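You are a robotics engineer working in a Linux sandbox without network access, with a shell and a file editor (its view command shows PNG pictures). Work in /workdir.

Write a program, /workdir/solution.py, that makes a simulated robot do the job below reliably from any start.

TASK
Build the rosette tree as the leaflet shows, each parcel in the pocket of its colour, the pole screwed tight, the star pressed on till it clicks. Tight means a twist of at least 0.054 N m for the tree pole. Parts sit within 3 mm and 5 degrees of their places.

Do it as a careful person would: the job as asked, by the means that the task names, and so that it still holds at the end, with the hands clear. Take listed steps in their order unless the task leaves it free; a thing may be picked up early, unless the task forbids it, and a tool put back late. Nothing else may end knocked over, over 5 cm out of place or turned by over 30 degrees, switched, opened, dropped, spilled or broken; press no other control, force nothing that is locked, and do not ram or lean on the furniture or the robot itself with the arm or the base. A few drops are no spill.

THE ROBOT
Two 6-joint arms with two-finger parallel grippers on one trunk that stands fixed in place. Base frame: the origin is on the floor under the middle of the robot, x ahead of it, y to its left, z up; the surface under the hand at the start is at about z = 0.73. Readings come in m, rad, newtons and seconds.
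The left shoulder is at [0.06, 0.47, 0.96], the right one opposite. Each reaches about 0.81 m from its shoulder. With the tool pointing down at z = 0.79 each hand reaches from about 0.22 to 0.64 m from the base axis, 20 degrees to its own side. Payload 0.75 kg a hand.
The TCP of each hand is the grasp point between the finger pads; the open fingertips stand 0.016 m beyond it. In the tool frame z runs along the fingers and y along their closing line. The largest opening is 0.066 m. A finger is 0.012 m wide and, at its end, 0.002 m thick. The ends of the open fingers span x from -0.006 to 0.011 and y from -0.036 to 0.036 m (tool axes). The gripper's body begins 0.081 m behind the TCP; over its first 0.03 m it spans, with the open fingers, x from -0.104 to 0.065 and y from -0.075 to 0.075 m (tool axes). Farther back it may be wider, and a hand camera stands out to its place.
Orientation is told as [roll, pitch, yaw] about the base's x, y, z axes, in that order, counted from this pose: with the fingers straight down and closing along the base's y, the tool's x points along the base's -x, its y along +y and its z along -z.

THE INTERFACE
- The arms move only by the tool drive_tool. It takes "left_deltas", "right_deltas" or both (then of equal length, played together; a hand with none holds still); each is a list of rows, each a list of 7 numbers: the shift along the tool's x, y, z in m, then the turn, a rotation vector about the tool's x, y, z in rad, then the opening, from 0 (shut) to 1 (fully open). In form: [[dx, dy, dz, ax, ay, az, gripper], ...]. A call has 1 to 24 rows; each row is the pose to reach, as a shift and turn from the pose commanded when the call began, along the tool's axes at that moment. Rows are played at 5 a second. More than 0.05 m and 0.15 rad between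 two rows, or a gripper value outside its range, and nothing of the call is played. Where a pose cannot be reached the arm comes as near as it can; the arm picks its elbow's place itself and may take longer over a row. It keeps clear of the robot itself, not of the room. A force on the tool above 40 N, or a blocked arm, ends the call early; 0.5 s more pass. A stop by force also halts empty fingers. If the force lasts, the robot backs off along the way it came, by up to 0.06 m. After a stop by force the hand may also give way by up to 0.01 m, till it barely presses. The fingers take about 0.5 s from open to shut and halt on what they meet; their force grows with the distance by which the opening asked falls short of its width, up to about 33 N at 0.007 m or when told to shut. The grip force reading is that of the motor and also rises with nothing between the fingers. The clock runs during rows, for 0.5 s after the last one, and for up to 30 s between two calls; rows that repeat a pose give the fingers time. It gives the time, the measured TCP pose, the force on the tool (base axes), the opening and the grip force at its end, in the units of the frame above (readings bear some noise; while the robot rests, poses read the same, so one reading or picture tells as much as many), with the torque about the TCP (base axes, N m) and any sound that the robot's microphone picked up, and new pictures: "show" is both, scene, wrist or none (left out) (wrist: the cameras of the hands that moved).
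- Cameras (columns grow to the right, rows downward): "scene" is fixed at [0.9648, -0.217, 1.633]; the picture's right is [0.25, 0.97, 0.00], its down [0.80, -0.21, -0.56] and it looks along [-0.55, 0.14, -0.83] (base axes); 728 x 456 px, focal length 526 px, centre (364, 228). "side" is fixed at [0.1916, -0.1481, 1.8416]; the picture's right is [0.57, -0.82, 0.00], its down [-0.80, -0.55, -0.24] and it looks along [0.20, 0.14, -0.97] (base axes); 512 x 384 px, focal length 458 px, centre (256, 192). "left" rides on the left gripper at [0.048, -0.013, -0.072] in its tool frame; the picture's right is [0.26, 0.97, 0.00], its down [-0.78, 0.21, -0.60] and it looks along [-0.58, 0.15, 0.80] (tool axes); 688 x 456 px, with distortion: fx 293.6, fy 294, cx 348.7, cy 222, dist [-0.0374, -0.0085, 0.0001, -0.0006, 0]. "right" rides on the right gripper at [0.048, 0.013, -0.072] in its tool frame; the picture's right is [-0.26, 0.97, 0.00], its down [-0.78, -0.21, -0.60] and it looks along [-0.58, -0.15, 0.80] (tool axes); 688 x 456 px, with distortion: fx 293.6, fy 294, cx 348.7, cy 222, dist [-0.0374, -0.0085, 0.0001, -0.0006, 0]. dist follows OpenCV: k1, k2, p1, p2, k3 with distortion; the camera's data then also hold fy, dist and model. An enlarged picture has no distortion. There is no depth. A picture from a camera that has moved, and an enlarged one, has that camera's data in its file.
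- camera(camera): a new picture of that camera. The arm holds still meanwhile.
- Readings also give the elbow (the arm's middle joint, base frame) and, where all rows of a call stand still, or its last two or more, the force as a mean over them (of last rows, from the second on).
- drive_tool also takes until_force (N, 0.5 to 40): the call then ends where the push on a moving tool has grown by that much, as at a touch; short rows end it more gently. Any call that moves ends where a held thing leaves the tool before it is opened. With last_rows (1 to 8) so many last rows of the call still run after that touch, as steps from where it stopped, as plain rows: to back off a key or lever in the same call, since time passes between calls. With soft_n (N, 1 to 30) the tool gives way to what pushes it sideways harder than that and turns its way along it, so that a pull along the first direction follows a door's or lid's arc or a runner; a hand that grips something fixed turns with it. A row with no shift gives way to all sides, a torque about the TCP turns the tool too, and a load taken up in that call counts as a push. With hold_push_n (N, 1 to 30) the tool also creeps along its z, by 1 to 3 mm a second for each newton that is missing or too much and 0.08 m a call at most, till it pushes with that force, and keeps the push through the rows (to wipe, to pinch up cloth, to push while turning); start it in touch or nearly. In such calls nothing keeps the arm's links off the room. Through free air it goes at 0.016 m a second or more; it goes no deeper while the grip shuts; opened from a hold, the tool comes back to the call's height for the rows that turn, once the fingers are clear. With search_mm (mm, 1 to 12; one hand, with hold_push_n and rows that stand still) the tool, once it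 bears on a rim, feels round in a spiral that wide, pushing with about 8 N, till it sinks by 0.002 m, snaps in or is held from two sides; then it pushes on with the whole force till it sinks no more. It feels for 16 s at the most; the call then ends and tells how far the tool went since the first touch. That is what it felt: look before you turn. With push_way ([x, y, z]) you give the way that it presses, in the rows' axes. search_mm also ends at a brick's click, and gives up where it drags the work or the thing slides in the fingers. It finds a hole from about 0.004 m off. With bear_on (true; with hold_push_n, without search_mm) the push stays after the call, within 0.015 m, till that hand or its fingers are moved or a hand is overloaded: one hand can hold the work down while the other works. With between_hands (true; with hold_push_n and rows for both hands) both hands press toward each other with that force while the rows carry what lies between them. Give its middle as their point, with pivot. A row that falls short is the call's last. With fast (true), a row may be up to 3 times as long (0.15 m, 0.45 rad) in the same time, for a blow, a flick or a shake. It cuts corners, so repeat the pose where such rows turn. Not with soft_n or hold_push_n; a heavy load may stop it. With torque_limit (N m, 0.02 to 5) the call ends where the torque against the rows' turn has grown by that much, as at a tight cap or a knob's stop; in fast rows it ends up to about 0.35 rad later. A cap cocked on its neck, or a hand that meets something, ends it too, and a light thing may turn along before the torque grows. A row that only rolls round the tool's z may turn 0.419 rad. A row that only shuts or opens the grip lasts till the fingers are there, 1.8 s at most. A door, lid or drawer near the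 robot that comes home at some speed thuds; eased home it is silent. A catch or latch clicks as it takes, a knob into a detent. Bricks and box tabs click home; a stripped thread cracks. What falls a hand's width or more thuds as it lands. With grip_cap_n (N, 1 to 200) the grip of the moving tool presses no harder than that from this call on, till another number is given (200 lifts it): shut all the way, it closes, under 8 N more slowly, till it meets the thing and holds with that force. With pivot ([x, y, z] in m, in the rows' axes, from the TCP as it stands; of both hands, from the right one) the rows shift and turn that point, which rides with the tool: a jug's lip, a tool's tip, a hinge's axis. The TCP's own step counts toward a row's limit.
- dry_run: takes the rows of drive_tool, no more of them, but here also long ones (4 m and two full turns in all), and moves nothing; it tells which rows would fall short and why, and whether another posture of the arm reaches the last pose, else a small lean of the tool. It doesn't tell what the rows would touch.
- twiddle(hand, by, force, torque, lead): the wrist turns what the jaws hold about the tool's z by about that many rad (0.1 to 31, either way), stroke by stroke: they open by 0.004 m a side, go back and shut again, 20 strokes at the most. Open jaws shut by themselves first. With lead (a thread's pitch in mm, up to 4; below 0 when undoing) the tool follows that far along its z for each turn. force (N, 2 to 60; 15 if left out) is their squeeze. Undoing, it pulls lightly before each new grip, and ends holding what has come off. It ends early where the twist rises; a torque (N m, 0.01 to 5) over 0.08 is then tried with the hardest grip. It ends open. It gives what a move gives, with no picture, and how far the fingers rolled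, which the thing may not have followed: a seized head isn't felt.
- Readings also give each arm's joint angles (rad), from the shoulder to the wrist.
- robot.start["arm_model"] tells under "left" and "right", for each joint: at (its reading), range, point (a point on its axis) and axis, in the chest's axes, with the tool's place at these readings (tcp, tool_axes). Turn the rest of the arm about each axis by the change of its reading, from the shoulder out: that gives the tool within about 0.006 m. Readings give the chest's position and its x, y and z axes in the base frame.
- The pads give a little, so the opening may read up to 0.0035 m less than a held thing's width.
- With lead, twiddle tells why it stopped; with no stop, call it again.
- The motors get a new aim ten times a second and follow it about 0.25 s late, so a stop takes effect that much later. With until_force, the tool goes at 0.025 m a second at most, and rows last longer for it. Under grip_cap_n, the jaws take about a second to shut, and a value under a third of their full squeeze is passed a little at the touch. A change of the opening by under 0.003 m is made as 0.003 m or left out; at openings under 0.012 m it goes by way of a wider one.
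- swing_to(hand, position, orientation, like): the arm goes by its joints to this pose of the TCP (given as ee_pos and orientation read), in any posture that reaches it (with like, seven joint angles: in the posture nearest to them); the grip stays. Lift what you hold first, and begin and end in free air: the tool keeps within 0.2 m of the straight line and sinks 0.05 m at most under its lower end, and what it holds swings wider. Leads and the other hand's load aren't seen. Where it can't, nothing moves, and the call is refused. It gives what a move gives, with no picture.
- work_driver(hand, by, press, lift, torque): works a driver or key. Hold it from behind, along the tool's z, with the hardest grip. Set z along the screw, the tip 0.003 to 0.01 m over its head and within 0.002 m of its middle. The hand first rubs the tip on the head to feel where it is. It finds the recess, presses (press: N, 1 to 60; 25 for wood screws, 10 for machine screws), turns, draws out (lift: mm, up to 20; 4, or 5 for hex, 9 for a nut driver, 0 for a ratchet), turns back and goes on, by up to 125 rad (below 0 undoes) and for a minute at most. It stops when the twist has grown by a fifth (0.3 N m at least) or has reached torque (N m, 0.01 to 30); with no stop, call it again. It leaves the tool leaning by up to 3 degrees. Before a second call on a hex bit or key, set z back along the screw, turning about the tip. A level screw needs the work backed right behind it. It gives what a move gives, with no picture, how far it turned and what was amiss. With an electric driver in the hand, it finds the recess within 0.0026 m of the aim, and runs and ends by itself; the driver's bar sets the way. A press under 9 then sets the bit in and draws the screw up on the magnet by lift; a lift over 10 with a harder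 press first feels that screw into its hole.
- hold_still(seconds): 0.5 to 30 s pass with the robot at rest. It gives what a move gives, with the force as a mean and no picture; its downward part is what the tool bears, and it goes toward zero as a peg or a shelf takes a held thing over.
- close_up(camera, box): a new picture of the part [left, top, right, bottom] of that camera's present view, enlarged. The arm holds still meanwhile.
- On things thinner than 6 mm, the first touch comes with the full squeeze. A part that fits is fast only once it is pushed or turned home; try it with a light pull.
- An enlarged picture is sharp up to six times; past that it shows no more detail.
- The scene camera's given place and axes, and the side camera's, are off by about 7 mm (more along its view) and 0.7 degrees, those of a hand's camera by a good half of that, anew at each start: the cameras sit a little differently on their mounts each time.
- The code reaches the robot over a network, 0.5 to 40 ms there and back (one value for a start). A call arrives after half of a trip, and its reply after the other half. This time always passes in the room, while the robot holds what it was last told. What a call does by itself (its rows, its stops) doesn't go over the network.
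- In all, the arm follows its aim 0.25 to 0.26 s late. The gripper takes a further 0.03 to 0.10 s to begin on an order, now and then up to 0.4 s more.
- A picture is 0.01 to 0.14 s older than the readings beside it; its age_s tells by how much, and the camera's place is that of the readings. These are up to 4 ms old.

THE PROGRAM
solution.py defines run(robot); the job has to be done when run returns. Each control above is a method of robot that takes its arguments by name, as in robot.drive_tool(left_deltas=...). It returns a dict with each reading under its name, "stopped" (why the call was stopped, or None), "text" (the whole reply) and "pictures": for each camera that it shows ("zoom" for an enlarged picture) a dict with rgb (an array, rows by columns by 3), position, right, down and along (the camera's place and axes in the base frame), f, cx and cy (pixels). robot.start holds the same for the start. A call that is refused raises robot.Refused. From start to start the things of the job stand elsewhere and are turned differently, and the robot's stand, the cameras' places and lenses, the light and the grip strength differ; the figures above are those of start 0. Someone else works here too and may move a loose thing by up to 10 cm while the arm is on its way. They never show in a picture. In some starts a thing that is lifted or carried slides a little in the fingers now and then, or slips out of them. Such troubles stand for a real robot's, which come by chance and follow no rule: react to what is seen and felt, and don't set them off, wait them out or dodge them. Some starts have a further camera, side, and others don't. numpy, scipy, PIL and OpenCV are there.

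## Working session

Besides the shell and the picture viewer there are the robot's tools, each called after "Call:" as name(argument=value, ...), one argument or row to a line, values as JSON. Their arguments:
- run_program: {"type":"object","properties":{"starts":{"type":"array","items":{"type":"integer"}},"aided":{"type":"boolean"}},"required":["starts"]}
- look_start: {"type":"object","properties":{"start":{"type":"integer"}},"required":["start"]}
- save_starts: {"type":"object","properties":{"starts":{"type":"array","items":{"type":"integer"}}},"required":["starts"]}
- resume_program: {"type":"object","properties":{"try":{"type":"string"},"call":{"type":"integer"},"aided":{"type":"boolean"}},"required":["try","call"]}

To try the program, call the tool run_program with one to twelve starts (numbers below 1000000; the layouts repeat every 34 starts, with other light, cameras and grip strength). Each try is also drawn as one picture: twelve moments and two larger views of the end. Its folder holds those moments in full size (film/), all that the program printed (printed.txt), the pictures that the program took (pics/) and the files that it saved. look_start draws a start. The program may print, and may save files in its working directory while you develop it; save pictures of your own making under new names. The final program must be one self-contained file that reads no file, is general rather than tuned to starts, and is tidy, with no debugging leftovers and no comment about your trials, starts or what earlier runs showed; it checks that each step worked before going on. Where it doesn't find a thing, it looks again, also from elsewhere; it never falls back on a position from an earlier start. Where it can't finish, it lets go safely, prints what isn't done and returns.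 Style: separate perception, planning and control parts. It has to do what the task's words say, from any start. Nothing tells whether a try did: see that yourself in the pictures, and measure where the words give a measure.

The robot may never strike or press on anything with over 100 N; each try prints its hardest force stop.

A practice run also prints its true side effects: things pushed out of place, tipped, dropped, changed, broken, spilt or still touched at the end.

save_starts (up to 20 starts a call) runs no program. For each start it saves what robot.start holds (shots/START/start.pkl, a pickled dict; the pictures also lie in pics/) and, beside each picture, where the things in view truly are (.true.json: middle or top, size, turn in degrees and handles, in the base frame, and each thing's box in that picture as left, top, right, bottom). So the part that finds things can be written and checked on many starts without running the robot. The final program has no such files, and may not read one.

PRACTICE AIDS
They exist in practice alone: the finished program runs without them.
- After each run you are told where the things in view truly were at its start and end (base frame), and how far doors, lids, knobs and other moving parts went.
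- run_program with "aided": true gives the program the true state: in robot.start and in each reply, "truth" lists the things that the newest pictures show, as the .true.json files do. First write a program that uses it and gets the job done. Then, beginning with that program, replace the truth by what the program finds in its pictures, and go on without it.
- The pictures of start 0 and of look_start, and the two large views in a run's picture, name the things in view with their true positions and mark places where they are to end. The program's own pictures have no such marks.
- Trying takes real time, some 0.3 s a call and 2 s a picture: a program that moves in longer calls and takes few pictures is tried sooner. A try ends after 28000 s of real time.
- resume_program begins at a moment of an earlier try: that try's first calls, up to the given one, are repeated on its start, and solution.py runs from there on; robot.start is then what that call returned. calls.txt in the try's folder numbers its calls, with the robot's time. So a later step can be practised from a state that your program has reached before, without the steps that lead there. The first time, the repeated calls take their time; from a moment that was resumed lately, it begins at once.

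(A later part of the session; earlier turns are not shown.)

View /workdir/tmp/a.png

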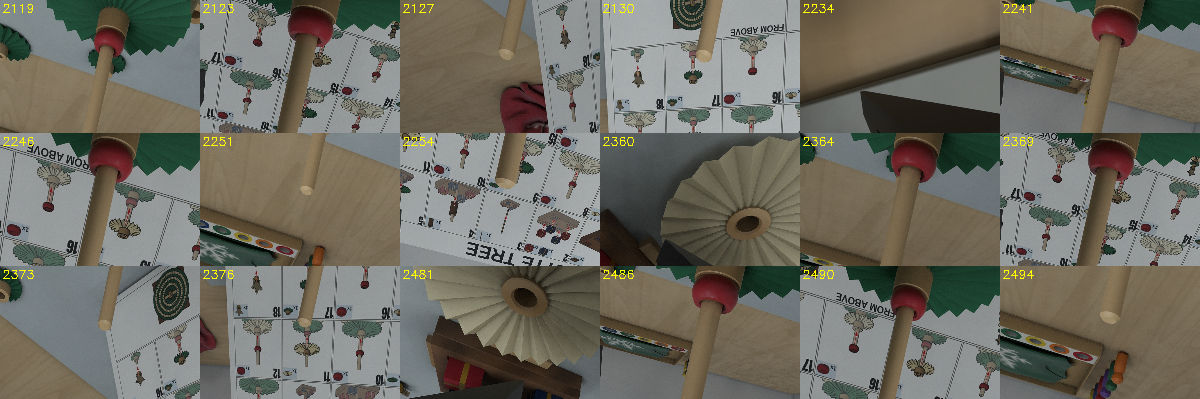

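```bash
cd /workdir && wc -l src/* && cat src/42_parts.py
```

```text
    18 src/00_header.py
   147 src/10_geometry.py
   192 src/15_shapes.py
   294 src/20_control.py
   140 src/30_views.py
   139 src/35_fit.py
   189 src/40_map.py
   295 src/42_parts.py
   210 src/45_finder.py
   155 src/47_gauge.py
   128 src/50_plan.py
    72 src/52_sights.py
   204 src/55_choose.py
   177 src/60_crew.py
   458 src/65_build.py
  2818 total
# =============================================================================================
# The parts and where they are believed to be
# =============================================================================================

def block(half_x, half_y, low, high, corner=0):
    """A box with rounded upright edges, from millimetres: its middle, half sizes and corner radius."""
    return Pose(None, [0, 0, (low + high) / 2000]), np.array([half_x, half_y, (high - low) / 2]) / 1000, corner / 1000


def drum(radius, low, high):
    return block(radius, radius, low, high, radius)


def turned_rests(rotation, height, period):
    return [(rot_z(a) @ rotation, height) for a in np.arange(0, period - 0.01, np.pi / 12)]


class Grasp:
    """The tool's pose in a part's frame, with a point between the pads on the part's axis.

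    Lengths are given in millimetres. The closing fingers turn a `skew` away, which leaves the grasp
    `firm`. A grasp that is not `exact` only serves to shift a part.
    """

    def __init__(self, cost, width, lean, pad, height, turn=Pose(), skew=0, exact=True):
        R = tool_axes(0, lean)
        self.pose = Pose(rot_z(skew)) @ turn @ Pose(R, (UP * height - R @ [pad[0], 1, pad[1]]) / 1000)
        self.cost, self.width, self.lean = cost + 5 * abs(skew), width * (1 + 0.7 * abs(skew)) / 1000, lean
        self.firm = Grasp(cost, width, lean, pad, height) if skew else self
        self.exact = exact and not skew


LEAN_COSTS = {0.92: 0, 0.78: 0, 0.65: 0.3, 1.05: 0.5, 1.25: 1, 1.5: 1, 0.5: 0.5, 0.3: 0.5, 0.1: 0.7,
              -0.15: 1, -0.45: 2, -0.7: 3, -0.85: 3, 0.85: 2, 0.71: 2}


def tip_grasps(depth):
    return [Grasp(cost, 22, lean, (3.5 + 3 * math.sin(lean), 12.3), -depth) for lean, cost in LEAN_COSTS.items()]


class Part:
    """A loose part, with the pose in which it is believed to be and how far that may be off.

    middle:   the point on its axis that is seen as its middle from above
    rests:    its usual ways to lie on a level surface, each a rotation and the height of the middle
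    falls:    its further ways to lie after a fall
    wobble:   how far it may tilt from those
    turns:    in how many ways round its axis it looks the same
    blocks:   the room that it takes
    height:   by how much it makes the tree grow
    tip:      the point that meets its seat, or the pole, first
    squeeze:  the grip that it bears, in newtons
    slimmest: the least opening of fingers that hold it
    sight:    the radius round the fingertips that a close picture of it takes in
    strides:  how far ahead of it the hand goes, step by step, between two looks as it enters the pole
    entered:  how deep the pole has to be in it before it can be slid down
    shows_tilt: whether the holding hand's camera can tell how it has tipped between the fingers
    sure:     the share of its outline that a close picture has to show
    tinted:   the share of its surface that has to show its colour there
    tippings: the angles by which it may have tipped over its foot's edge
    """

    wobble, turns, size, sight, shows_tilt, sure, falls, tippings = 0.004, 24, "", 0.02, True, 0.52, [], [0.3]
    strides, entered, slimmest, tinted = (0.003, 0.0055, 0.008), 0.0048, 0.013, 0.1

    def __init__(self, colour):
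        self.colour, self.name = colour, f"{self.size} {colour} {self.kind}".strip()
        self.pose, self.spread, self.placed = None, None, False

    @property
    def centre(self):
        return self.pose.apply([0, 0, self.middle])

    @property
    def tip(self):
        return -self.height * UP

    @property
    def coloured(self):
        """The shape by whose colour it stands out."""
        return self.solid

    def gripped(self, width, phase=None):
        """Its shape between fingers at some width; with its pleats, if it has any and their phase is given."""
        return self.solid

    def blocks_at(self, pose):
        return [(pose, shape) for shape in self.blocks]

    def alike(self, pose):
        return [pose @ Pose(rot_z(2 * np.pi * k / self.turns)) for k in range(self.turns)]

    def tipped(self, pose):
        return [pose @ Pose().turned(rot_exp(angle * np.cross(UP, way)), self.tip + self.radius * way)
                for angle in self.tippings for way in map(level, np.arange(8) * np.pi / 4)]


class Parcel(Part):
    kind, solid, blocks, turns, sure = "parcel", PARCEL, [block(13, 13, -24, 0)], 4, 0.62
    radius, middle, height, squeeze, sight = 0.013, -0.012, 0.024, 8, 0.028
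    rests, falls = turned_rests(np.eye(3), 0.012, np.pi / 2), turned_rests(rot_y(np.pi / 2), 0.013, 2 * np.pi)
    grasps = [Grasp(cost + more, 26, lean, (4, pad), -depth, skew=skew)
              for lean, cost in {0.35: 0, 0.6: 0.3, 0.1: 0.5, 0.8: 1, 0.95: 1.5, 1.2: 2, -0.25: 1.5, -0.55: 3}.items()
              for pad, depth, more in [(10, 6, 0), (10, 2, 1), (17, 9, 3)]
              for skew in (0, -0.15, 0.15, -0.3, 0.3, -0.5, 0.5)]
    grasps += [Grasp(7, 37, lean, (4, 10), -6, Pose(rot_z(np.pi / 4))) for lean in (0.35, 0.6, 0.7, 0.8, 0.95, 1.2)]
    grasps += [Grasp(7, 37, lean, (4, 14), -4, Pose(rot_z(np.pi / 4 + skew)), exact=False)
               for lean in (0.7, 0.8, 0.87, 0.95) for skew in (-0.12, 0, 0.12)]
    grasps += [Grasp(5, 26, lean, (4, 10), -6, Pose(rot_y(np.pi), -0.024 * UP), exact=False)
               for lean in (0.8, 0.95, -0.55, -0.7)]


class Pole(Part):
    kind, solid, blocks, wobble, shows_tilt = "pole", POLE, [drum(5, -236.5, 0)], 0.04, False
    radius, middle, height, squeeze, sight = 0.005, -0.22, POLE_LENGTH, 15, 0.13
    falls = turned_rests(rot_y(np.pi / 2), 0.005, 2 * np.pi)
    rests, tip, tippings, slimmest = [(np.eye(3), 0.017)], -(POLE_LENGTH + STUD_LENGTH) * UP, [0.04, 0.08], 0.004
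    grasps = [Grasp(cost + more, 14, lean, (3.5, pad), -depth)
              for lean, cost in [(1.4, 0), (1.2, 1)] for pad, depth, more in [(6, 105, 0), (6, 60, 1), (12, 105, 8)]]
    twin_grasps = [[Grasp(cost, 14, lean, (3.5, pad), -depth)
                    for lean, pad, cost in [(1.4, 6, 0), (1.75, 7, 1), (1.6, 11, 3), (1.8, 11, 3)]]
                   for depth in (25, 105)]


class Sleeve(Part):
    """A part that may go onto the pole either way up."""

    def alike(self, pose):
        ends = [pose, pose @ Pose().turned(rot_y(np.pi), UP * self.middle)]
        return [turned for end in ends if end.R[2, 2] > -0.7 for turned in Part.alike(self, end)]


class Trunk(Sleeve):
    kind, solid, blocks = "trunk", TRUNK, [drum(13, -50, 0)]
    radius, middle, height, squeeze, sight = 0.013, -0.025, 0.05, 14, 0.045
    rests, falls = [(np.eye(3), 0.025)], turned_rests(rot_y(np.pi / 2), 0.013, 2 * np.pi)
    grasps = [Grasp(cost, 26, lean, (3.5, 8), -10) for lean, cost in LEAN_COSTS.items()]


class Bead(Sleeve):
    kind, solid, blocks = "bead", BEAD, [drum(11, -10, 0)]
    radius, middle, height, squeeze = 0.010, -0.005, 0.01, 18
    rests, falls = [(np.eye(3), 0.005)], turned_rests(rot_y(np.pi / 2), 0.011, np.pi)
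    grasps = tip_grasps(4.5)


class Rosette(Part):
    kind, middle, height, squeeze, shows_tilt = "rosette", -0.017, 0.015, 1, False
    grasps, strides, entered = tip_grasps(5.8), (0.003,), 0.0105

    def __init__(self, rank):
        radius, foot = 68 - 7.2 * rank, 24 - 0.6 * rank
        colour, self.sure, self.tinted = [("green", 0.38, 0.1), ("cream", 0.29, 0.35)][rank % 2]
        self.pleats = radius, 24.6 - 0.75 * rank, 27 - 3 * rank // 2
        self.size = ["giant", "huge", "large", "medium", "small", "little", "tiny"][rank]
        self.solid, self.blocks = rosette_solid(radius, foot), [drum(11, -15, 0), drum(radius, -foot, -11)]
        self.radius, self.rests = radius / 1000, [(np.eye(3), foot / 1000 + self.middle)]
        super().__init__(colour)

    @property
    def coloured(self):
        radius, foot, _ = self.pleats
        return Solid(lathe([(radius, -foot), (radius, 5.4 - foot)], ["card"]))

    def gripped(self, width, phase=None):
        solid = self.solid if phase is None else pleated_solid(*self.pleats, phase)
        return solid.squashed(np.interp(width, [0.015, 0.018, 0.021], [0.75, 0.905, 0.95]))


class Star(Part):
    kind, solid, turns, wobble, tip, coloured = "star", STAR, 2, 0.1, np.zeros(3), Solid(STAR.lofts[1])
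    blocks = [drum(10, 0, 16), block(4, 15, 6, 28), block(4, 8, 28, 52)]
    radius, middle, height, squeeze, sight = 0.013, 0.008, 0.0135, 14, 0.042
    rests, falls = turned_rests(rot_y(np.pi / 2 + 0.14), 0.0108, 2 * np.pi), turned_rests(np.eye(3), 0.008, np.pi)
    grasps = [Grasp(cost + more + abs(spin) + (way < 0), 29, way * lean, (3, 13.5 if spin else 9), height,
                    Pose().turned(rot_exp([spin, 0, 0]), UP * 0.027), exact=not spin and cost < 2)
              for lean, cost in {1.4: 0, 1.57: 0.3, 1.15: 1, 0.97: 2, 1.9: 2, 2.15: 2, 2.4: 2}.items()
              for way in (1, -1) for height, more in [(14, 0), (19, 0.5)][:1 + (cost < 2)]
              for spin in (0, 0.8 * np.pi, -0.8 * np.pi)]


class Scene:
    """The workplace: the mat's corners, the leaflet, base, cup and small posts, and the parts in order.

    `refuted` lists the places at which a close look did not find a part.
    """

    def __init__(self):
        self.mat = self.leaflet = self.base = self.cup = None
        self.posts, self.refuted, self.pole = [], [], Pole("wood")
        self.parts = [Parcel(colour) for colour in ("blue", "red") * 2] + [self.pole, Trunk("brown")]
        for rank in range(7):
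            self.parts += [Rosette(rank), Bead("red") if rank < 6 else Star("gold")]

    @property
    def mat_top(self):
        return self.base.p[2] - BASE_HEIGHT

    def loose(self):
        return [part for part in self.parts if not part.placed]

    def due(self):
        """The loose parts that are like the one to be placed next."""
        wanted = self.parts[len(self.parts) - len(self.loose())]
        return [part for part in self.loose() if part.name == wanted.name]

    def move_base(self, pose):
        """Corrects the base's pose, and with it those of all that has been put on it."""
        for part in self.parts:
            if part.placed:
                part.pose = pose @ self.base.inverse() @ part.pose
        self.base = pose

    def beyond_mat(self, point):
        """How far a point lies outside the mat, and the way out across the nearest edge."""
        outside = np.r_[self.mat[0] - point[:2], point[:2] - self.mat[1]]
        return outside.max(), level([np.pi, -np.pi / 2, 0, np.pi / 2][outside.argmax()])

    def resting_poses(self, part, xy, rests):
        """The poses in which a part can rest at a place, flat or leaning on the mat's edge, with their spreads."""
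        (beyond, out), step, slack = self.beyond_mat(xy), MAT - TABLE, 0.004
        floor = BASE_HEIGHT * (np.abs(self.base.inverse().apply([*xy, MAT])[:2]).max() < 0.06)
        tilts = np.linspace(1.0, math.asin(min(0.8, step / (2 * part.radius))), 100)
        for rotation, height in rests:
            ways = [(floor, 0.0)] * int(beyond < slack) + [(-step, 0.0)] * int(beyond > part.radius - slack)
            overhangs = step / np.tan(tilts) - part.radius * np.cos(tilts) + height * np.sin(tilts)
            if -slack < beyond < overhangs[-1] + slack:
                leaning = np.interp(beyond + slack * np.array([-1, 0, 1]), np.maximum.accumulate(overhangs), tilts)
                ways += [(part.radius * math.sin(tilt) - step, tilt) for tilt in leaning]
            for foot, tilt in ways:
                R, wobble = rot_exp(np.cross(UP, out) * tilt) @ rotation, part.wobble + tilt ** 2 / 2
                yield (Pose(R, np.r_[xy, self.mat_top + foot + height * math.cos(tilt)] - R[:, 2] * part.middle),
                       [0.006, 0.006, 0.003, wobble, wobble, 0.3])

    def cocked_poses(self, part):
        """The poses, with their spreads, in which a part may have stuck on the pole's top."""
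        top, tilts = self.pole.pose, [0 * UP] + [angle * level(k * np.pi / 4) for angle in (0.2, 0.4) for k in range(8)]
        return [(top @ Pose(rot_exp(tilt), -depth * UP) @ Pose(None, -part.tip), [0.004] * 3 + [0.1] * 3)
                for tilt in tilts for depth in (0.007, 0.003, 0.011)]

    def rival_poses(self, part):
        """Other poses, with their spreads, that a part may have about its believed place."""
        if self.pole.placed and np.linalg.norm(part.pose.apply(part.tip) - self.pole.pose.p) < 0.018:
            return self.cocked_poses(part)
        spread = np.maximum(part.spread, [0.003] * 3 + [0.06] * 3)
        rivals = [(pose, spread) for pose in [part.pose, *part.tipped(part.pose)]]
        rivals += self.resting_poses(part, part.centre[:2], part.rests + part.falls)
        return [(pose.shifted(rise * UP), spread) for pose, spread in rivals for rise in (0, -0.005, 0.005)]

    def seat(self, part):
        """The pose in which a part that is due belongs. The far pockets are filled first, while the way is free."""
        if part.kind == "parcel":
            pockets = [self.base @ Pose(None, floor + UP * part.height)
                       for colour, floor in POCKETS if colour == part.colour]
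            filled = sum(other.placed for other in self.parts if other.name == part.name)
            return sorted(pockets, key=lambda pocket: -pocket.p[0])[filled]
        grown = sum(other.height for other in self.parts[self.parts.index(self.pole) + 1:] if other.placed)
        height = {"pole": POLE_LENGTH, "star": POLE_LENGTH - part.height}.get(part.kind, grown + part.height)
        return self.base @ Pose(None, UP * height)

    def doubts(self, place):
        """How often a close look has not found a part at about some place."""
        return sum(np.linalg.norm(place[:2] - refuted) <= 0.015 for refuted in self.refuted)

    def screens(self):
        """The tall things that hide others."""
        return [(LEAFLET, self.leaflet)] + [(part.solid, part.pose) for part in self.parts if part.placed]

    def others(self, but=None):
        """All the parts that may hide one of them."""
        return [(part.solid, part.pose) for part in self.parts if part.pose and part is not but]

    def ground(self):
        """The table, the mat and the deck on which the robot's arms stand, as blocks with their frames."""
        half = (self.mat[1] - self.mat[0]) * 500
        return [(Pose(None, [0.6, 0, self.mat_top + TABLE - MAT]), block(1000, 1500, -200, 0)),
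                (Pose(None, np.r_[self.mat.mean(0), self.mat_top]), block(*half, -200, 0)),
                (Pose(None, [-0.11, 0, 0.845]), block(300, 1000, -300, 0))]

    def tree(self):
        """The base in its fence and what has been put on it."""
        return [(self.base, block(*size)) for size in [(60, 60, -30, 0), (70, 28, -30, -10), (28, 70, -30, -10)]] + [
            shape for part in self.parts if part.placed for shape in part.blocks_at(part.pose)]

    def spikes(self, but):
        """The thin things on the table, made thicker, as they could slip between the points that stand for a hand."""
        pole = [(self.pole.pose, drum(7, -236, 2))] * bool(self.pole.pose and not self.pole.placed)
        return [(post, drum(9, -20, 3)) for post in self.posts] + pole * (but is not self.pole)

    def things(self, but=None):
        """All else that stands on the table."""
        fixed = [(self.leaflet @ Pose(None, [0.05, 0, 0]), block(50, 218, 0, 335))]
        fixed += [(post, drum(4, -20, 0)) for post in self.posts] + [(self.cup, drum(15, -32, 0))] * bool(self.cup)
        lying = [part for part in self.loose() if part.pose and part is not but]
        return fixed + [shape for part in lying for shape in part.blocks_at(part.pose)]
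```

```bash
cd /workdir && cat tmp/f4.py && cat tmp/f2.py && cat tmp/mock2.py
```

```text
exec(open('tmp/f2.py').read())
for k,xy,yaw in ((8,(0.624,-0.020),-53),(20,(0.618,-0.019),65)):
    b=start(layout(k)); S=b.scene; p=max(S.parts[:4],key=lambda p:p.centre[0]); print(k,mm(p.centre),np.degrees(rot_log(p.pose.R)).round(1),'base',mm(S.base.p),'pole',mm(S.pole.pose.p),mm(S.cup.p))
    o=sorted([(x[0],x[1]+' #%d w%.0f'%(i,g.width*1e3)) for a in b.arms.values() for i,g in enumerate(p.grasps) for x in why(b,a,p,g,NARROW_GAP)])[::-1][:20:2]
    print('\n'.join('    %.1f '%(x[0]*1e3)+x[1] for x in o))
exec(open('tmp/mock2.py').read())
def why(b,arm,part,g,gap=WIDE_GAP):
    S=b.scene; tools=[pose@g.pose for pose in part.alike(part.pose)]; out=[]
    obs={'ground':S.ground(),'base':S.tree()[:1],'fence':S.tree()[1:3],'leaflet':S.things()[:1],'cup':[(S.cup,drum(15,-32,0))],**{q.kind+str(i):q.blocks_at(q.pose) for i,q in enumerate(S.parts) if q.pose and q is not part}}
    for t in tools:
        for J in joint_runs(arm.links,[t.shifted(UP*HOVER*s) for s in (1,.35,0)]):
            pc=posture_cost(arm.links,J); F=Figure(arm,g.width+gap)
            if pc>25: continue
            cl={k:min(Room(v).clearance(F.at(q)) for q in J) for k,v in obs.items()}
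            out.append((min(cl.values()),'%s l%.2f h%.0f pc%.1f '%(arm.side[0],g.lean,np.degrees(math.atan2(t.R[1,2],t.R[0,2])),pc)+' '.join('%s:%.0f'%(k,v*1e3) for k,v in cl.items() if v<0.004)))
    return out
def start(s):
    b=Builder(FakeRobot(0)); b.scene=b.planner.scene=s
    for a in b.arms.values(): a.motor=posture(a,*PARKED)
    return b
if sys.argv[0].endswith('f2.py'):
  for n in sys.argv[1:]:
    b=start(awkward(int(n[1:]))[1] if n[0]=='R' else layout(int(n[1:]))); S=b.scene
    p=max((p for p in S.parts if p.kind=='bead' and abs((p.centre-S.base.p)[1])<0.1),key=lambda p:p.centre[0])
    o=sorted([x for a in b.arms.values() for g in p.grasps for x in why(b,a,p,g,NARROW_GAP)])[::-1][:7]
    print(n,mm(p.centre)); print('\n'.join('    '+x[1] for x in o))
exec(open('tmp/d3.py').read())
cv2.setNumThreads(1)
# logic and planner dry run with a perfect robot
class MF:
    def __init__(s,pose,spread=None): s.pose=pose; s.support=0.9; s.spread=[.004]*6
def _move(a,q): a.motor=np.array(q); a.aim_joints=a.motor; a.aim=a.links.forward(a.motor); N[0]+=1
def _play(a,c,**o):
    _move(a,c[-1]); a.width=a.opening if a.opening else 0.02
    a.squeeze=33
    a.sounds.append('snap')
Arm.play=_play; Arm.lag=lambda a,q,w:np.zeros(6)
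def _aim(a,q): _move(a,q); return True
Arm.aim_at=_aim; Arm.interrupted=lambda a:False
def _look(a,*k): N[0]+=1; v=types.SimpleNamespace(screens=[],pose=a.camera_at(a.pose).pose,tool=a.pose); v.moved=lambda c:v; return v
Arm.look=_look
anchored_on_base=lambda v,*a:v; bearings=lambda *a:Pose()
gauge=lambda s,v,p,*a:MF(p); gauge_held=gauge_crosswise=gauge; gauge_shown=lambda part,v,p,*a:(p,0.9); gauge_gap=lambda *a:0.0
tinted_share=lambda *a:1; gauge_lying=lambda part,*a:MF(part.pose)
Builder.seek_on_tree=lambda s,p:None
Builder.survey=lambda s,parts:(_ for _ in ()).throw(KeyboardInterrupt())
_re=Builder.run_errand
def re_(b,e):
    out.append('%s%s:%s%.0f%s'%(e.part.name[:3],e.part.kind[:1],e.take.arm.side[0].upper(),e.cost,'*' if e.spot else '')); _re(b,e)
checkpoint=lambda *a:None; log=lambda *a:None
Builder.run_errand=re_
def _t(s,*a):
    Exception.__init__(s,*a)
    out.append('T<%s>'%a[0])
Trouble.__init__=_t
_ts=Planner.twin_stroke
def ts(p):
    t0=time.process_time(); r=_ts(p); out.extend(['T:onehand']*(not r)); return r
Planner.twin_stroke=ts
_pw=Builder.post_watcher
def pw(b,run,tools,targets,*k):
    S=_pw(b,run,tools,targets,*k); w=run.arm.mate; p=targets[0][1].p
    c=[w.camera_at(w.links.forward(q)).pose.p-p for q in S]
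    (W if targets[0][0] is POLE_TOP else WF).append([round(np.degrees(angle_between(c[0]*[1,1,0],c[1]*[1,1,0])))]+[round(np.linalg.norm(x)*100) for x in c])
    return S
Builder.post_watcher=pw
def fresh(old):
    s=Scene()
    for k in 'mat leaflet base cup posts'.split(): setattr(s,k,getattr(old,k))
    left=list(old.parts)
    for p in s.parts:
        o=next(o for o in left if o.name.replace('wooden','wood')==p.name); left.remove(o); p.pose,p.spread=o.pose,o.spread
    return s
_route=route
def route(f,room,s,g,*m,**k):
    if k: out.append("Tm%.3f"%k['margin'])
    try: return _route(f,room,s,g,*m,**k)
    except Trouble:
        pickle.dump((b,f,room,s,g),open("tmp/route.pkl","wb")); out.append("T"+traceback.extract_stack()[-3].name+traceback.extract_stack()[-4].name); raise
_tr=Builder.travel
def tr(b,arm,goal):
    q0=arm.q.copy(); path=[q0]; sw=Arm.swing
    def swing(a,q): path.append(np.array(q)); sw(a,q)
    Arm.swing=swing
    try: _tr(b,arm,goal)
    finally: Arm.swing=sw
    if arm.part:
        P=np.array([arm.links.forward(a+(c-a)*t).p for a,c in zip(path,path[1:]) for t in np.linspace(0,1,12)])
        LP.append((arm.part.name,P,b.scene.mat))
Builder.travel=tr

L=pickle.load(open('tmp/layouts.pkl','rb'))
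def layout(k):
    s=fresh(L[k])
    s.posts=[Pose(None,np.r_[s.base.p[:2]+[-0.15,-0.16],s.mat_top+POST_HEIGHT])] if k!=23 else [Pose(None,np.r_[s.parts[-1].centre[:2],s.mat_top+POST_HEIGHT])]
    return s
def pts(p): return p.pose.apply(p.solid.cloud(0.004))
def awkward(seed):
    rng=np.random.default_rng(seed); k=rng.choice(sorted(L)); s=layout(k); B=s.base.p
    s.posts=[Pose(None,np.r_[B[:2]+[-0.15,-0.16],s.mat_top+POST_HEIGHT])]
    small=[p for p in s.parts if p.kind in('parcel','bead','star','trunk')]
    for p in small: p.pose=None
    for p in sorted(small,key=lambda p:['trunk','star','parcel','bead'].index(p.kind)):
        pool=np.array([(o.centre-t.base.p)[:2] for t in L.values() for o in t.parts if o.kind==p.kind or (p.kind!='trunk' and o.kind in('parcel','bead','star') and (o.centre-t.base.p)[0]>0 and (p.kind!='star' or (o.centre-t.base.p)[1]<-0.12))])
        w=np.where(pool[:,0]>0,1.5,1.0)
        for _ in range(500):
            xy=B[:2]+pool[rng.choice(len(pool),p=w/w.sum())]+rng.normal(0,0.008,2)
            if xy[0]>0.665 or s.beyond_mat(xy)[0]>-0.012 and p.kind!='trunk' or xy[0]<0.25: continue
            R,h=p.rests[0]; R=rot_z(rng.uniform(0,7))@R
            p.pose=Pose(R,np.r_[xy,s.mat_top+h]-R[:,2]*p.middle); p.spread=[.003]*6
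            if p.kind=='star' and rng.random()<0.08:
                p.pose=Pose(rot_z(rng.uniform(0,7)),np.r_[s.posts[0].p[:2],s.mat_top]); break
            P=pts(p); P[:,2]=s.mat_top+0.005
            others=[(s.base,block(70,70,-30,0))]+s.things(p)
            posts=Room([(q,drum(4,-20,0)) for q in s.posts]).distances(P).min()
            rest=Room([(f,sh) for f,sh in others if not any(f is q for q in s.posts)]).distances(P).min()
            if rest>GAP and posts>(0.001 if p.kind=='star' else GAP): break
        else: raise RuntimeError
    return k,s
GAP=0.011
def play(name,scene):
    global b,LP,N,out,W,WF
    LP=[]; N=[0]; out=[]; W=[]; WF=[]; t=time.process_time()
    b=Builder(FakeRobot(0)); b.scene=b.planner.scene=scene
    for a in b.arms.values(): a.motor=posture(a,*PARKED); a.reply={'stopped':None,a.side+'_grasp_force':0}
    b.SETBACKS=4
    try: b.build(); b.finish()
    except KeyboardInterrupt: pass
    left=len(b.scene.loose())
    if left: pickle.dump((b,),open(f'tmp/fail_{name}.pkl','wb'))
    print(name,'base',(scene.base.p[:2]*1e3).round(),'left',left,'cpu %.0f'%(time.process_time()-t),' '.join(o for o in out if o[0]=='T' or o[-1]=='*' or float(o.split(':')[1][1:])>6),flush=True)
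if sys.argv[0].endswith('mock2.py'):
  import io
  _print=print
  def print(*a,**k):
    if not str(a[0]).startswith('Setback'): _print(*a,**k)
  for a in sys.argv[1:]:
    play(a,layout(int(a[1:])) if a[0]=='L' else awkward(int(a[1:]))[1])
```

```bash
cd /workdir && cat src/50_plan.py src/55_choose.py
```

```text
# =============================================================================================
# Planning: free room and routes
# =============================================================================================

class Room:
    """Blocks to keep clear of, each given with its frame."""

    def __init__(self, blocks):
        poses = [frame @ middle for frame, (middle, _, _) in blocks]
        self.R, self.p = np.array([pose.R for pose in poses]), np.array([pose.p for pose in poses])
        self.half, self.corner = (np.array([shape[k] for _, shape in blocks]) for k in (1, 2))

    def distances(self, points, which=slice(None)):
        corner = self.corner[which, None]
        x, y, z = np.moveaxis(np.abs((points - self.p[which, None]) @ self.R[which]) - self.half[which, None], 2, 0)
        x, y = x + corner, y + corner
        side = np.hypot(np.maximum(x, 0), np.maximum(y, 0)) + np.minimum(np.maximum(x, y), 0) - corner
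        return np.hypot(np.maximum(side, 0), np.maximum(z, 0)) + np.minimum(np.maximum(side, z), 0)

    def clearance(self, balls):
        """The least distance of any ball, given as place and radius, from any block."""
        rough = (self.distances(balls[::17, :3]) - balls[::17, 3]).min(1)
        return (self.distances(balls[:, :3], rough < rough.min() + 0.035) - balls[:, 3]).min()


class Figure:
    """An arm's hand at some opening, with its load, as balls that grow with their distance from the fingertips."""

    def __init__(self, arm, opening, loaded=False):
        self.arm = arm
        points = [arm.body_points, fingers(opening).cloud(0.006)]
        if loaded and arm.part:
            points.append(arm.hold.apply(arm.part.solid.cloud(0.009)))
        points = np.concatenate(points)
        self.balls = np.c_[points, 0.035 * np.maximum(np.linalg.norm(points - [0, 0, 0.012], axis=1) - 0.025, 0)]

    def at(self, q):
        elbow, wrist, tool, _ = self.arm.links.chain(q)
        forearm = np.c_[np.linspace(wrist, elbow, 18), np.full(18, 0.04)]
        return np.r_[forearm, np.c_[tool.apply(self.balls[:, :3]), self.balls[:, 3]]]


def arm_blocks(arm, q):
    """An arm as an obstacle for the other one."""
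    elbow, wrist, tool, _ = arm.links.chain(q)
    return [(tool, block(35, 60, -75, 17, 25)), (tool @ Pose(None, [-0.024, 0, 0]), block(90, 75, -230, -70, 30)),
            (Pose(rot_between(UP, unit(elbow - wrist)), wrist), drum(45, -30, 330))]


def joint_runs(links, poses):
    """The joint angles along some poses, for each posture of the wrist that gets through them all."""
    for roll in (0.0, np.pi):
        run = [np.full(6, roll)]
        for pose in poses:
            run.append(links.inverse(pose, run[-1]))
            if run[-1] is None:
                return
        run = np.array(run[1:])
        if links.within_limits(run) and (np.abs(np.diff(run, axis=0)) < 1).all():
            yield run


def posture_cost(links, run):
    """Grows as the arm nears its full stretch, the shoulder its stop or the wrist its straight pose."""
    stretch = np.linalg.norm(np.array([links.chain(q)[1] for q in run]) - links.shoulder, axis=1).max()
    bend = np.abs(run[:, 4]).min() * (np.ptp(np.sign(run[:, 4])) == 0)
    if stretch > 0.598 or bend < 0.12:
        return np.inf
    stoop = run[:, 1].max() - links.limits[1, 1]
    strains = np.array([(stretch - 0.56) / 0.022, (0.5 - bend) / 0.2, stoop / 0.04 + 2])
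    return (np.maximum(strains, 0) ** 2).sum() + 0.05 * (run[0, 3] ** 2 + run[0, 5] ** 2)


def detours(links, q):
    """Postures round about one: with the tool drawn back or put forth, aside and up, and with the arm folded."""
    tool, axes = links.forward(q), np.array([-level(q[0]), level(q[0] + np.pi / 2), UP])
    shifts = itertools.product((-0.06, 0, 0.06, 0.16), (-0.05, 0, 0.05), (0, 0.04, 0.1, 0.2))
    postures = [links.inverse(tool.shifted(np.array(shift) @ axes), q) for shift in shifts]
    postures.append(np.r_[q[0], -0.55, 1.7, q[3:]])
    return [q for q in postures if q is not None and links.within_limits(q)]


def route(figure, room, start, goal, brink=-np.inf, margin=0.02):
    """Joint waypoints from one posture to another that keep clear of the room, by a smaller margin if need be.

    Where it can be done, the tool stays beyond x = `brink`, or makes for there.
    """
    links, lever = figure.arm.links, np.array([0.6, 0.6, 0.45, 0.2, 0.3, 0.13])
    ends = [(q, room.clearance(figure.at(q)), links.forward(q).p[0]) for q in (start, goal)]

    def length(a, b):
        return np.linalg.norm((b - a) * lever, axis=-1)

    def spare(q):
        need = min(margin, *(min(clear, 0.7 * clear) - 0.001 + 0.12 * length(q, end) for end, clear, _ in ends))
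        nearest = min(brink, *(ahead - 0.01 + 0.15 * length(q, end) for end, _, ahead in ends))
        return min(room.clearance(figure.at(q)) - need, links.forward(q).p[0] - nearest)

    def free(a, b):
        gone, whole = 0.0, length(a, b)
        while gone < whole:
            left = spare(a + (b - a) * gone / whole)
            if left < 0:
                return False
            gone += max(0.006, 0.6 * left)
        return True

    if free(start, goal):
        return [goal]
    stops = np.array([start, goal] + [q for q in detours(links, start) + detours(links, goal) if spare(q) > 0])
    costs, tried = length(stops[:, None], stops) + 0.05, set()
    while True:
        total, before = dijkstra(costs, indices=1, return_predecessors=True)
        if np.isinf(total[0]):
            least = np.clip(min(clear for _, clear, _ in ends) - 0.001, -0.003, 0.004)
            if margin <= least:
                raise Trouble(f"no free route for the {figure.arm.side} arm")
            smaller = margin / 2.3 if margin > 0.005 else least
            return route(figure, room, start, goal, margin=margin if np.isfinite(brink) else smaller)
        way = [0]
        while way[-1] != 1:
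            way.append(before[way[-1]])
        for i, j in set(zip(way, way[1:])) - tried:
            tried.add((i, j))
            if not free(stops[i], stops[j]):
                costs[i, j] = costs[j, i] = np.inf
        if np.isfinite(costs[way[:-1], way[1:]]).all():
            return stops[way[1:]]
# =============================================================================================
# Planning: which hand takes and puts a part, and how
# =============================================================================================

Run = collections.namedtuple("Run", "cost arm grasp opening poses joints")
Run.__doc__ = "A way for the tool through some poses that has been found reachable and free."
Errand = collections.namedtuple("Errand", "cost part take spot")
Errand.__doc__ = "A part to take, and the pose to put it down in, or None if it goes to its seat."

HOVER, BACK_OFF, WIDE_GAP, NARROW_GAP = 0.06, 0.055, 0.014, 0.008


def cheapest(options):
    return min(filter(None, options), key=lambda option: option.cost, default=None)


def backed_off(tool, distance=BACK_OFF):
    return tool.shifted(-distance * tool.R[:, 2])


def best_run(arm, grasp, candidates, near, apart, gap=WIDE_GAP):
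    """The best of some lists of poses. The hand may graze the blocks `near`; those `apart` only at a high cost."""
    rated = [Run(posture_cost(arm.links, joints), arm, grasp, grasp.width + gap, poses, joints)
             for poses in candidates for joints in joint_runs(arm.links, poses)]
    figure, near, apart, best = Figure(arm, grasp.width + gap), Room(near), Room(apart), None
    for run in sorted(rated, key=lambda run: run.cost):
        if run.cost >= min(20, best.cost if best else np.inf):
            break
        least = 0.02
        for balls in map(figure.at, run.joints[::-1]):
            least = min(least, apart.clearance(balls))
            if least < -0.006 or near.clearance(balls) < -0.0025:
                break
        else:
            closeness = ((0.02 - least) / 0.012) ** 4 + 4000 * max(0, 0.001 - least)
            best = cheapest([best, run._replace(cost=run.cost + closeness)])
    return best


class Planner:
    RELAY_COST, HARD = 4, 12

    def __init__(self, scene, arms):
        self.scene, self.arms = scene, arms

    def room(self, arm, more=()):
        """All that an arm has to keep clear of."""
        scene, other = self.scene, arm.mate
        load = other.part.blocks_at(other.pose @ other.hold) if other.part else []
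        return Room([*scene.ground(), *scene.tree(), *scene.things(), *arm_blocks(other, other.q), *load, *more])

    def afloat(self, part, pose):
        """How far a part in some pose is over the ground."""
        return Room(self.scene.ground()).distances(pose.apply(part.solid.quads.reshape(-1, 3))).min()

    def take(self, arm, part, grasp, lying):
        """The best way to a part that lies, or is to lie, in some pose: from above, or from behind if it towers."""
        scene, tools = self.scene, [pose @ grasp.pose for pose in part.alike(lying)]
        if part.kind in ("pole", "star") and lying.R[2, 2] > 0.7:
            candidates = [[backed_off(tool), tool.shifted(UP * HOVER), tool] for tool in tools]
        else:
            candidates = [[tool.shifted(UP * HOVER * share) for share in (1, 0.35, 0)] for tool in tools]
        afloat = np.clip(self.afloat(part, lying), -0.01, 0.003)
        ground = [(frame.shifted(afloat * UP), shape) for frame, shape in scene.ground()]
        near, apart = ground + part.blocks_at(lying) + scene.spikes(part), scene.tree() + scene.things(part)
        best, least = None, grasp.cost + 2 * max(0, arm.tries.count(grasp) - 1)
        for gap, cost in [(WIDE_GAP, least), (NARROW_GAP, least + 2)]:
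            if not best or best.cost > cost + 3:
                run = best_run(arm, grasp, candidates, near, apart, gap)
                best = cheapest([best, run and run._replace(cost=run.cost + cost)])
        return best

    def put(self, arm, part, grasp, hold):
        """The best way to bring a part to its seat and to leave it; `hold` is its pose in the tool's frame."""
        scene, seat = self.scene, self.scene.seat(part)
        if part.kind == "pole":
            return self.stroke(arm, grasp, hold)
        rise = 0.04 if part.kind == "parcel" else scene.pole.pose.p[2] - seat.p[2] + part.height + 0.025
        candidates = [[tool.shifted(seat.R[:, 2] * rise * share) for share in (1, 0.6, 0.3, 0)] + [backed_off(tool)]
                      for tool in (pose @ hold.inverse() for pose in part.alike(seat))]
        return best_run(arm, grasp, candidates, scene.ground() + scene.tree(), scene.things(part))

    def arcs(self, hold, count):
        """All clockwise series of so many tool poses round the standing pole."""
        pole = self.scene.pole
        tools = [pose @ hold.inverse() for pose in pole.alike(self.scene.seat(pole))][::-1] * 2
        return [tools[k:k + count] for k in range(pole.turns)]

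    def stroke(self, arm, grasp, hold):
        """The longest good turn of one hand round the standing pole."""
        scene = self.scene
        for count in range(7, 2, -1):
            candidates = [[arc[0].shifted(UP * 0.04), *arc] for arc in self.arcs(hold, count)]
            run = best_run(arm, grasp, candidates, scene.ground(), scene.tree() + scene.things(scene.pole))
            if run and run.cost < 15 - 1.5 * count:
                return run._replace(cost=run.cost + 1.5 * (7 - count))

    def twin_stroke(self):
        """The runs for a short turn of both hands at once round the standing pole; none if there is no room for it."""
        scene, pairs = self.scene, []

        def short_stroke(arm, grasp, count):
            arcs = self.arcs(grasp.pose.inverse(), count)
            candidates = [[backed_off(arc[0]), *arc, backed_off(arc[-1])] for arc in arcs]
            run = best_run(arm, grasp, candidates, scene.ground(), apart)
            return run and run._replace(cost=run.cost + grasp.cost + 5 * (3 - count))

        for arms, levels in itertools.product(*map(itertools.permutations, (self.arms, scene.pole.twin_grasps))):
            runs, apart = [], scene.tree() + scene.things(scene.pole)
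            for arm, grasps in zip(arms, levels):
                if run := cheapest(short_stroke(arm, grasp, count) for grasp in grasps for count in (3, 2)):
                    runs, apart = runs + [run], apart + [shape for q in run.joints for shape in arm_blocks(arm, q)]
            pairs += [runs] * (len(runs) == 2)
        return min(pairs, key=lambda runs: runs[0].cost + runs[1].cost, default=[])

    def seating_costs(self, part):
        """What it costs to seat a part, for each arm and grasp with which that can be done."""
        return {(arm, grasp): run.cost for arm in self.arms for grasp in part.grasps
                if grasp.exact and (run := self.put(arm, part, grasp, grasp.pose.inverse()))}

    def direct(self, part, lying, costs):
        """The best way to take a part so that it can go straight to its seat."""
        best = None
        for (arm, grasp), cost in sorted(costs.items(), key=lambda item: item[1] + item[0][1].cost):
            if not best or cost + grasp.cost < best.cost:
                take = self.take(arm, part, grasp, lying)
                best = cheapest([best, take and Errand(take.cost + cost, part, take, None)])
        return best

    def spots(self, part):
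        """Poses in which a part can lie on free mat before the tree, those with most room first.

        A parcel that is upside down is righted in two goes, the first of which lays it on its side.
        """
        scene, overturned = self.scene, part.kind == "parcel" and part.pose and part.pose.R[2, 2] < -0.5
        low, high = scene.mat + np.array([[1], [-1]]) * (0.03 if part.kind == "rosette" else 0.05)
        grid = np.mgrid[low[0]:high[0]:0.015, low[1]:high[1]:0.015].reshape(2, -1).T
        grid = grid[(grid[:, 0] < scene.base.p[0]) & (np.linalg.norm(grid - scene.base.p[:2], axis=1) > 0.13)]
        points = np.c_[grid, np.full(len(grid), scene.mat_top + 0.004)]
        size = np.linalg.norm(part.solid.quads - [0, 0, part.middle], axis=2).max()
        spare = Room(scene.tree() + scene.things(part)).distances(points).min(0) - size
        while spare.max(initial=0) > 0.004:
            point = points[np.minimum(spare, 0.04).argmax()]
            spare[np.linalg.norm(points - point, axis=1) < 0.04] = 0
            yield from (Pose(R, point + UP * (height - 0.004) - R[:, 2] * part.middle)
                        for R, height in (part.falls if overturned else part.rests)[::4])

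    def relay(self, part, costs, limit=np.inf):
        """The best way to shift a part to a spot from which it can be taken for its seat."""
        takes = [self.take(arm, part, grasp, part.pose) for arm in self.arms for grasp in part.grasps]
        takes, best = sorted(filter(None, takes), key=lambda run: run.cost)[:5], None
        for count, spot in enumerate(self.spots(part) if takes and costs else ()):
            if limit < self.RELAY_COST + takes[0].cost + min(costs.values()) + count / 8:
                break
            onward = self.direct(part, spot, costs)
            for take in takes if onward else ():
                cost = self.RELAY_COST + take.cost + onward.cost
                down = cost < limit and self.take(take.arm, part, take.grasp.firm, spot)
                if down and cost + down.cost - down.grasp.cost < limit:
                    limit = cost + down.cost - down.grasp.cost
                    best = Errand(limit, part, take, spot)
        return best

    def errand(self, wanted):
        """The best errand that brings on a part like the wanted one, or None."""
        parts = [part for part in self.scene.loose() if part.name == wanted.name and part.pose]
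        costs = self.seating_costs(wanted)
        best = cheapest(self.direct(part, part.pose, costs) for part in parts)
        for part in parts if wanted.kind != "pole" else ():
            if not best or best.cost > 2 * self.RELAY_COST:
                best = cheapest([best, self.relay(part, costs, best.cost if best else np.inf)])
        return best

    def clearing(self, wanted, limit):
        """An errand that shifts a part out of the wanted one's way, if the two together cost less than a limit."""
        others = [part for part in self.scene.loose() if part.pose and part is not wanted and part.kind != "pole"]
        for part in sorted(others, key=lambda part: np.linalg.norm(part.centre - wanted.centre))[:4]:
            pose, part.pose = part.pose, None
            freed, part.pose = self.errand(wanted), pose
            costs = {(arm, grasp): 0 for arm in self.arms for grasp in part.grasps if grasp.exact}
            if freed and (errand := self.relay(part, costs, limit - freed.cost)):
                return errand

    def next_errand(self):
        """The best errand for the part that is due, or one that first makes room for it, or None."""
        due = [part for part in self.scene.due() if part.pose]
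        errand = self.errand(self.scene.due()[0])
        if errand and errand.cost < self.HARD:
            return errand
        return next(filter(None, (self.clearing(part, errand.cost if errand else np.inf) for part in due)), errand)

    def rescue(self):
        """An errand that shifts a part now which the growing tree would put out of reach, or None."""
        loose = self.scene.loose()
        poses, hard = [part.pose for part in loose], []
        for wanted in loose:
            errand = self.errand(wanted)
            part = errand.part if errand else next(part for part in self.scene.loose() if part.name == wanted.name)
            if part.pose and part.kind != "pole" and (not errand or errand.cost > self.HARD):
                hard.append((part, self.seating_costs(part), errand.cost - self.RELAY_COST if errand else np.inf))
            part.pose, part.placed = self.scene.seat(part), True
        for part, pose in zip(loose, poses):
            part.pose, part.placed = pose, False
        return next(filter(None, (self.relay(*case) for case in hard)), None)
```

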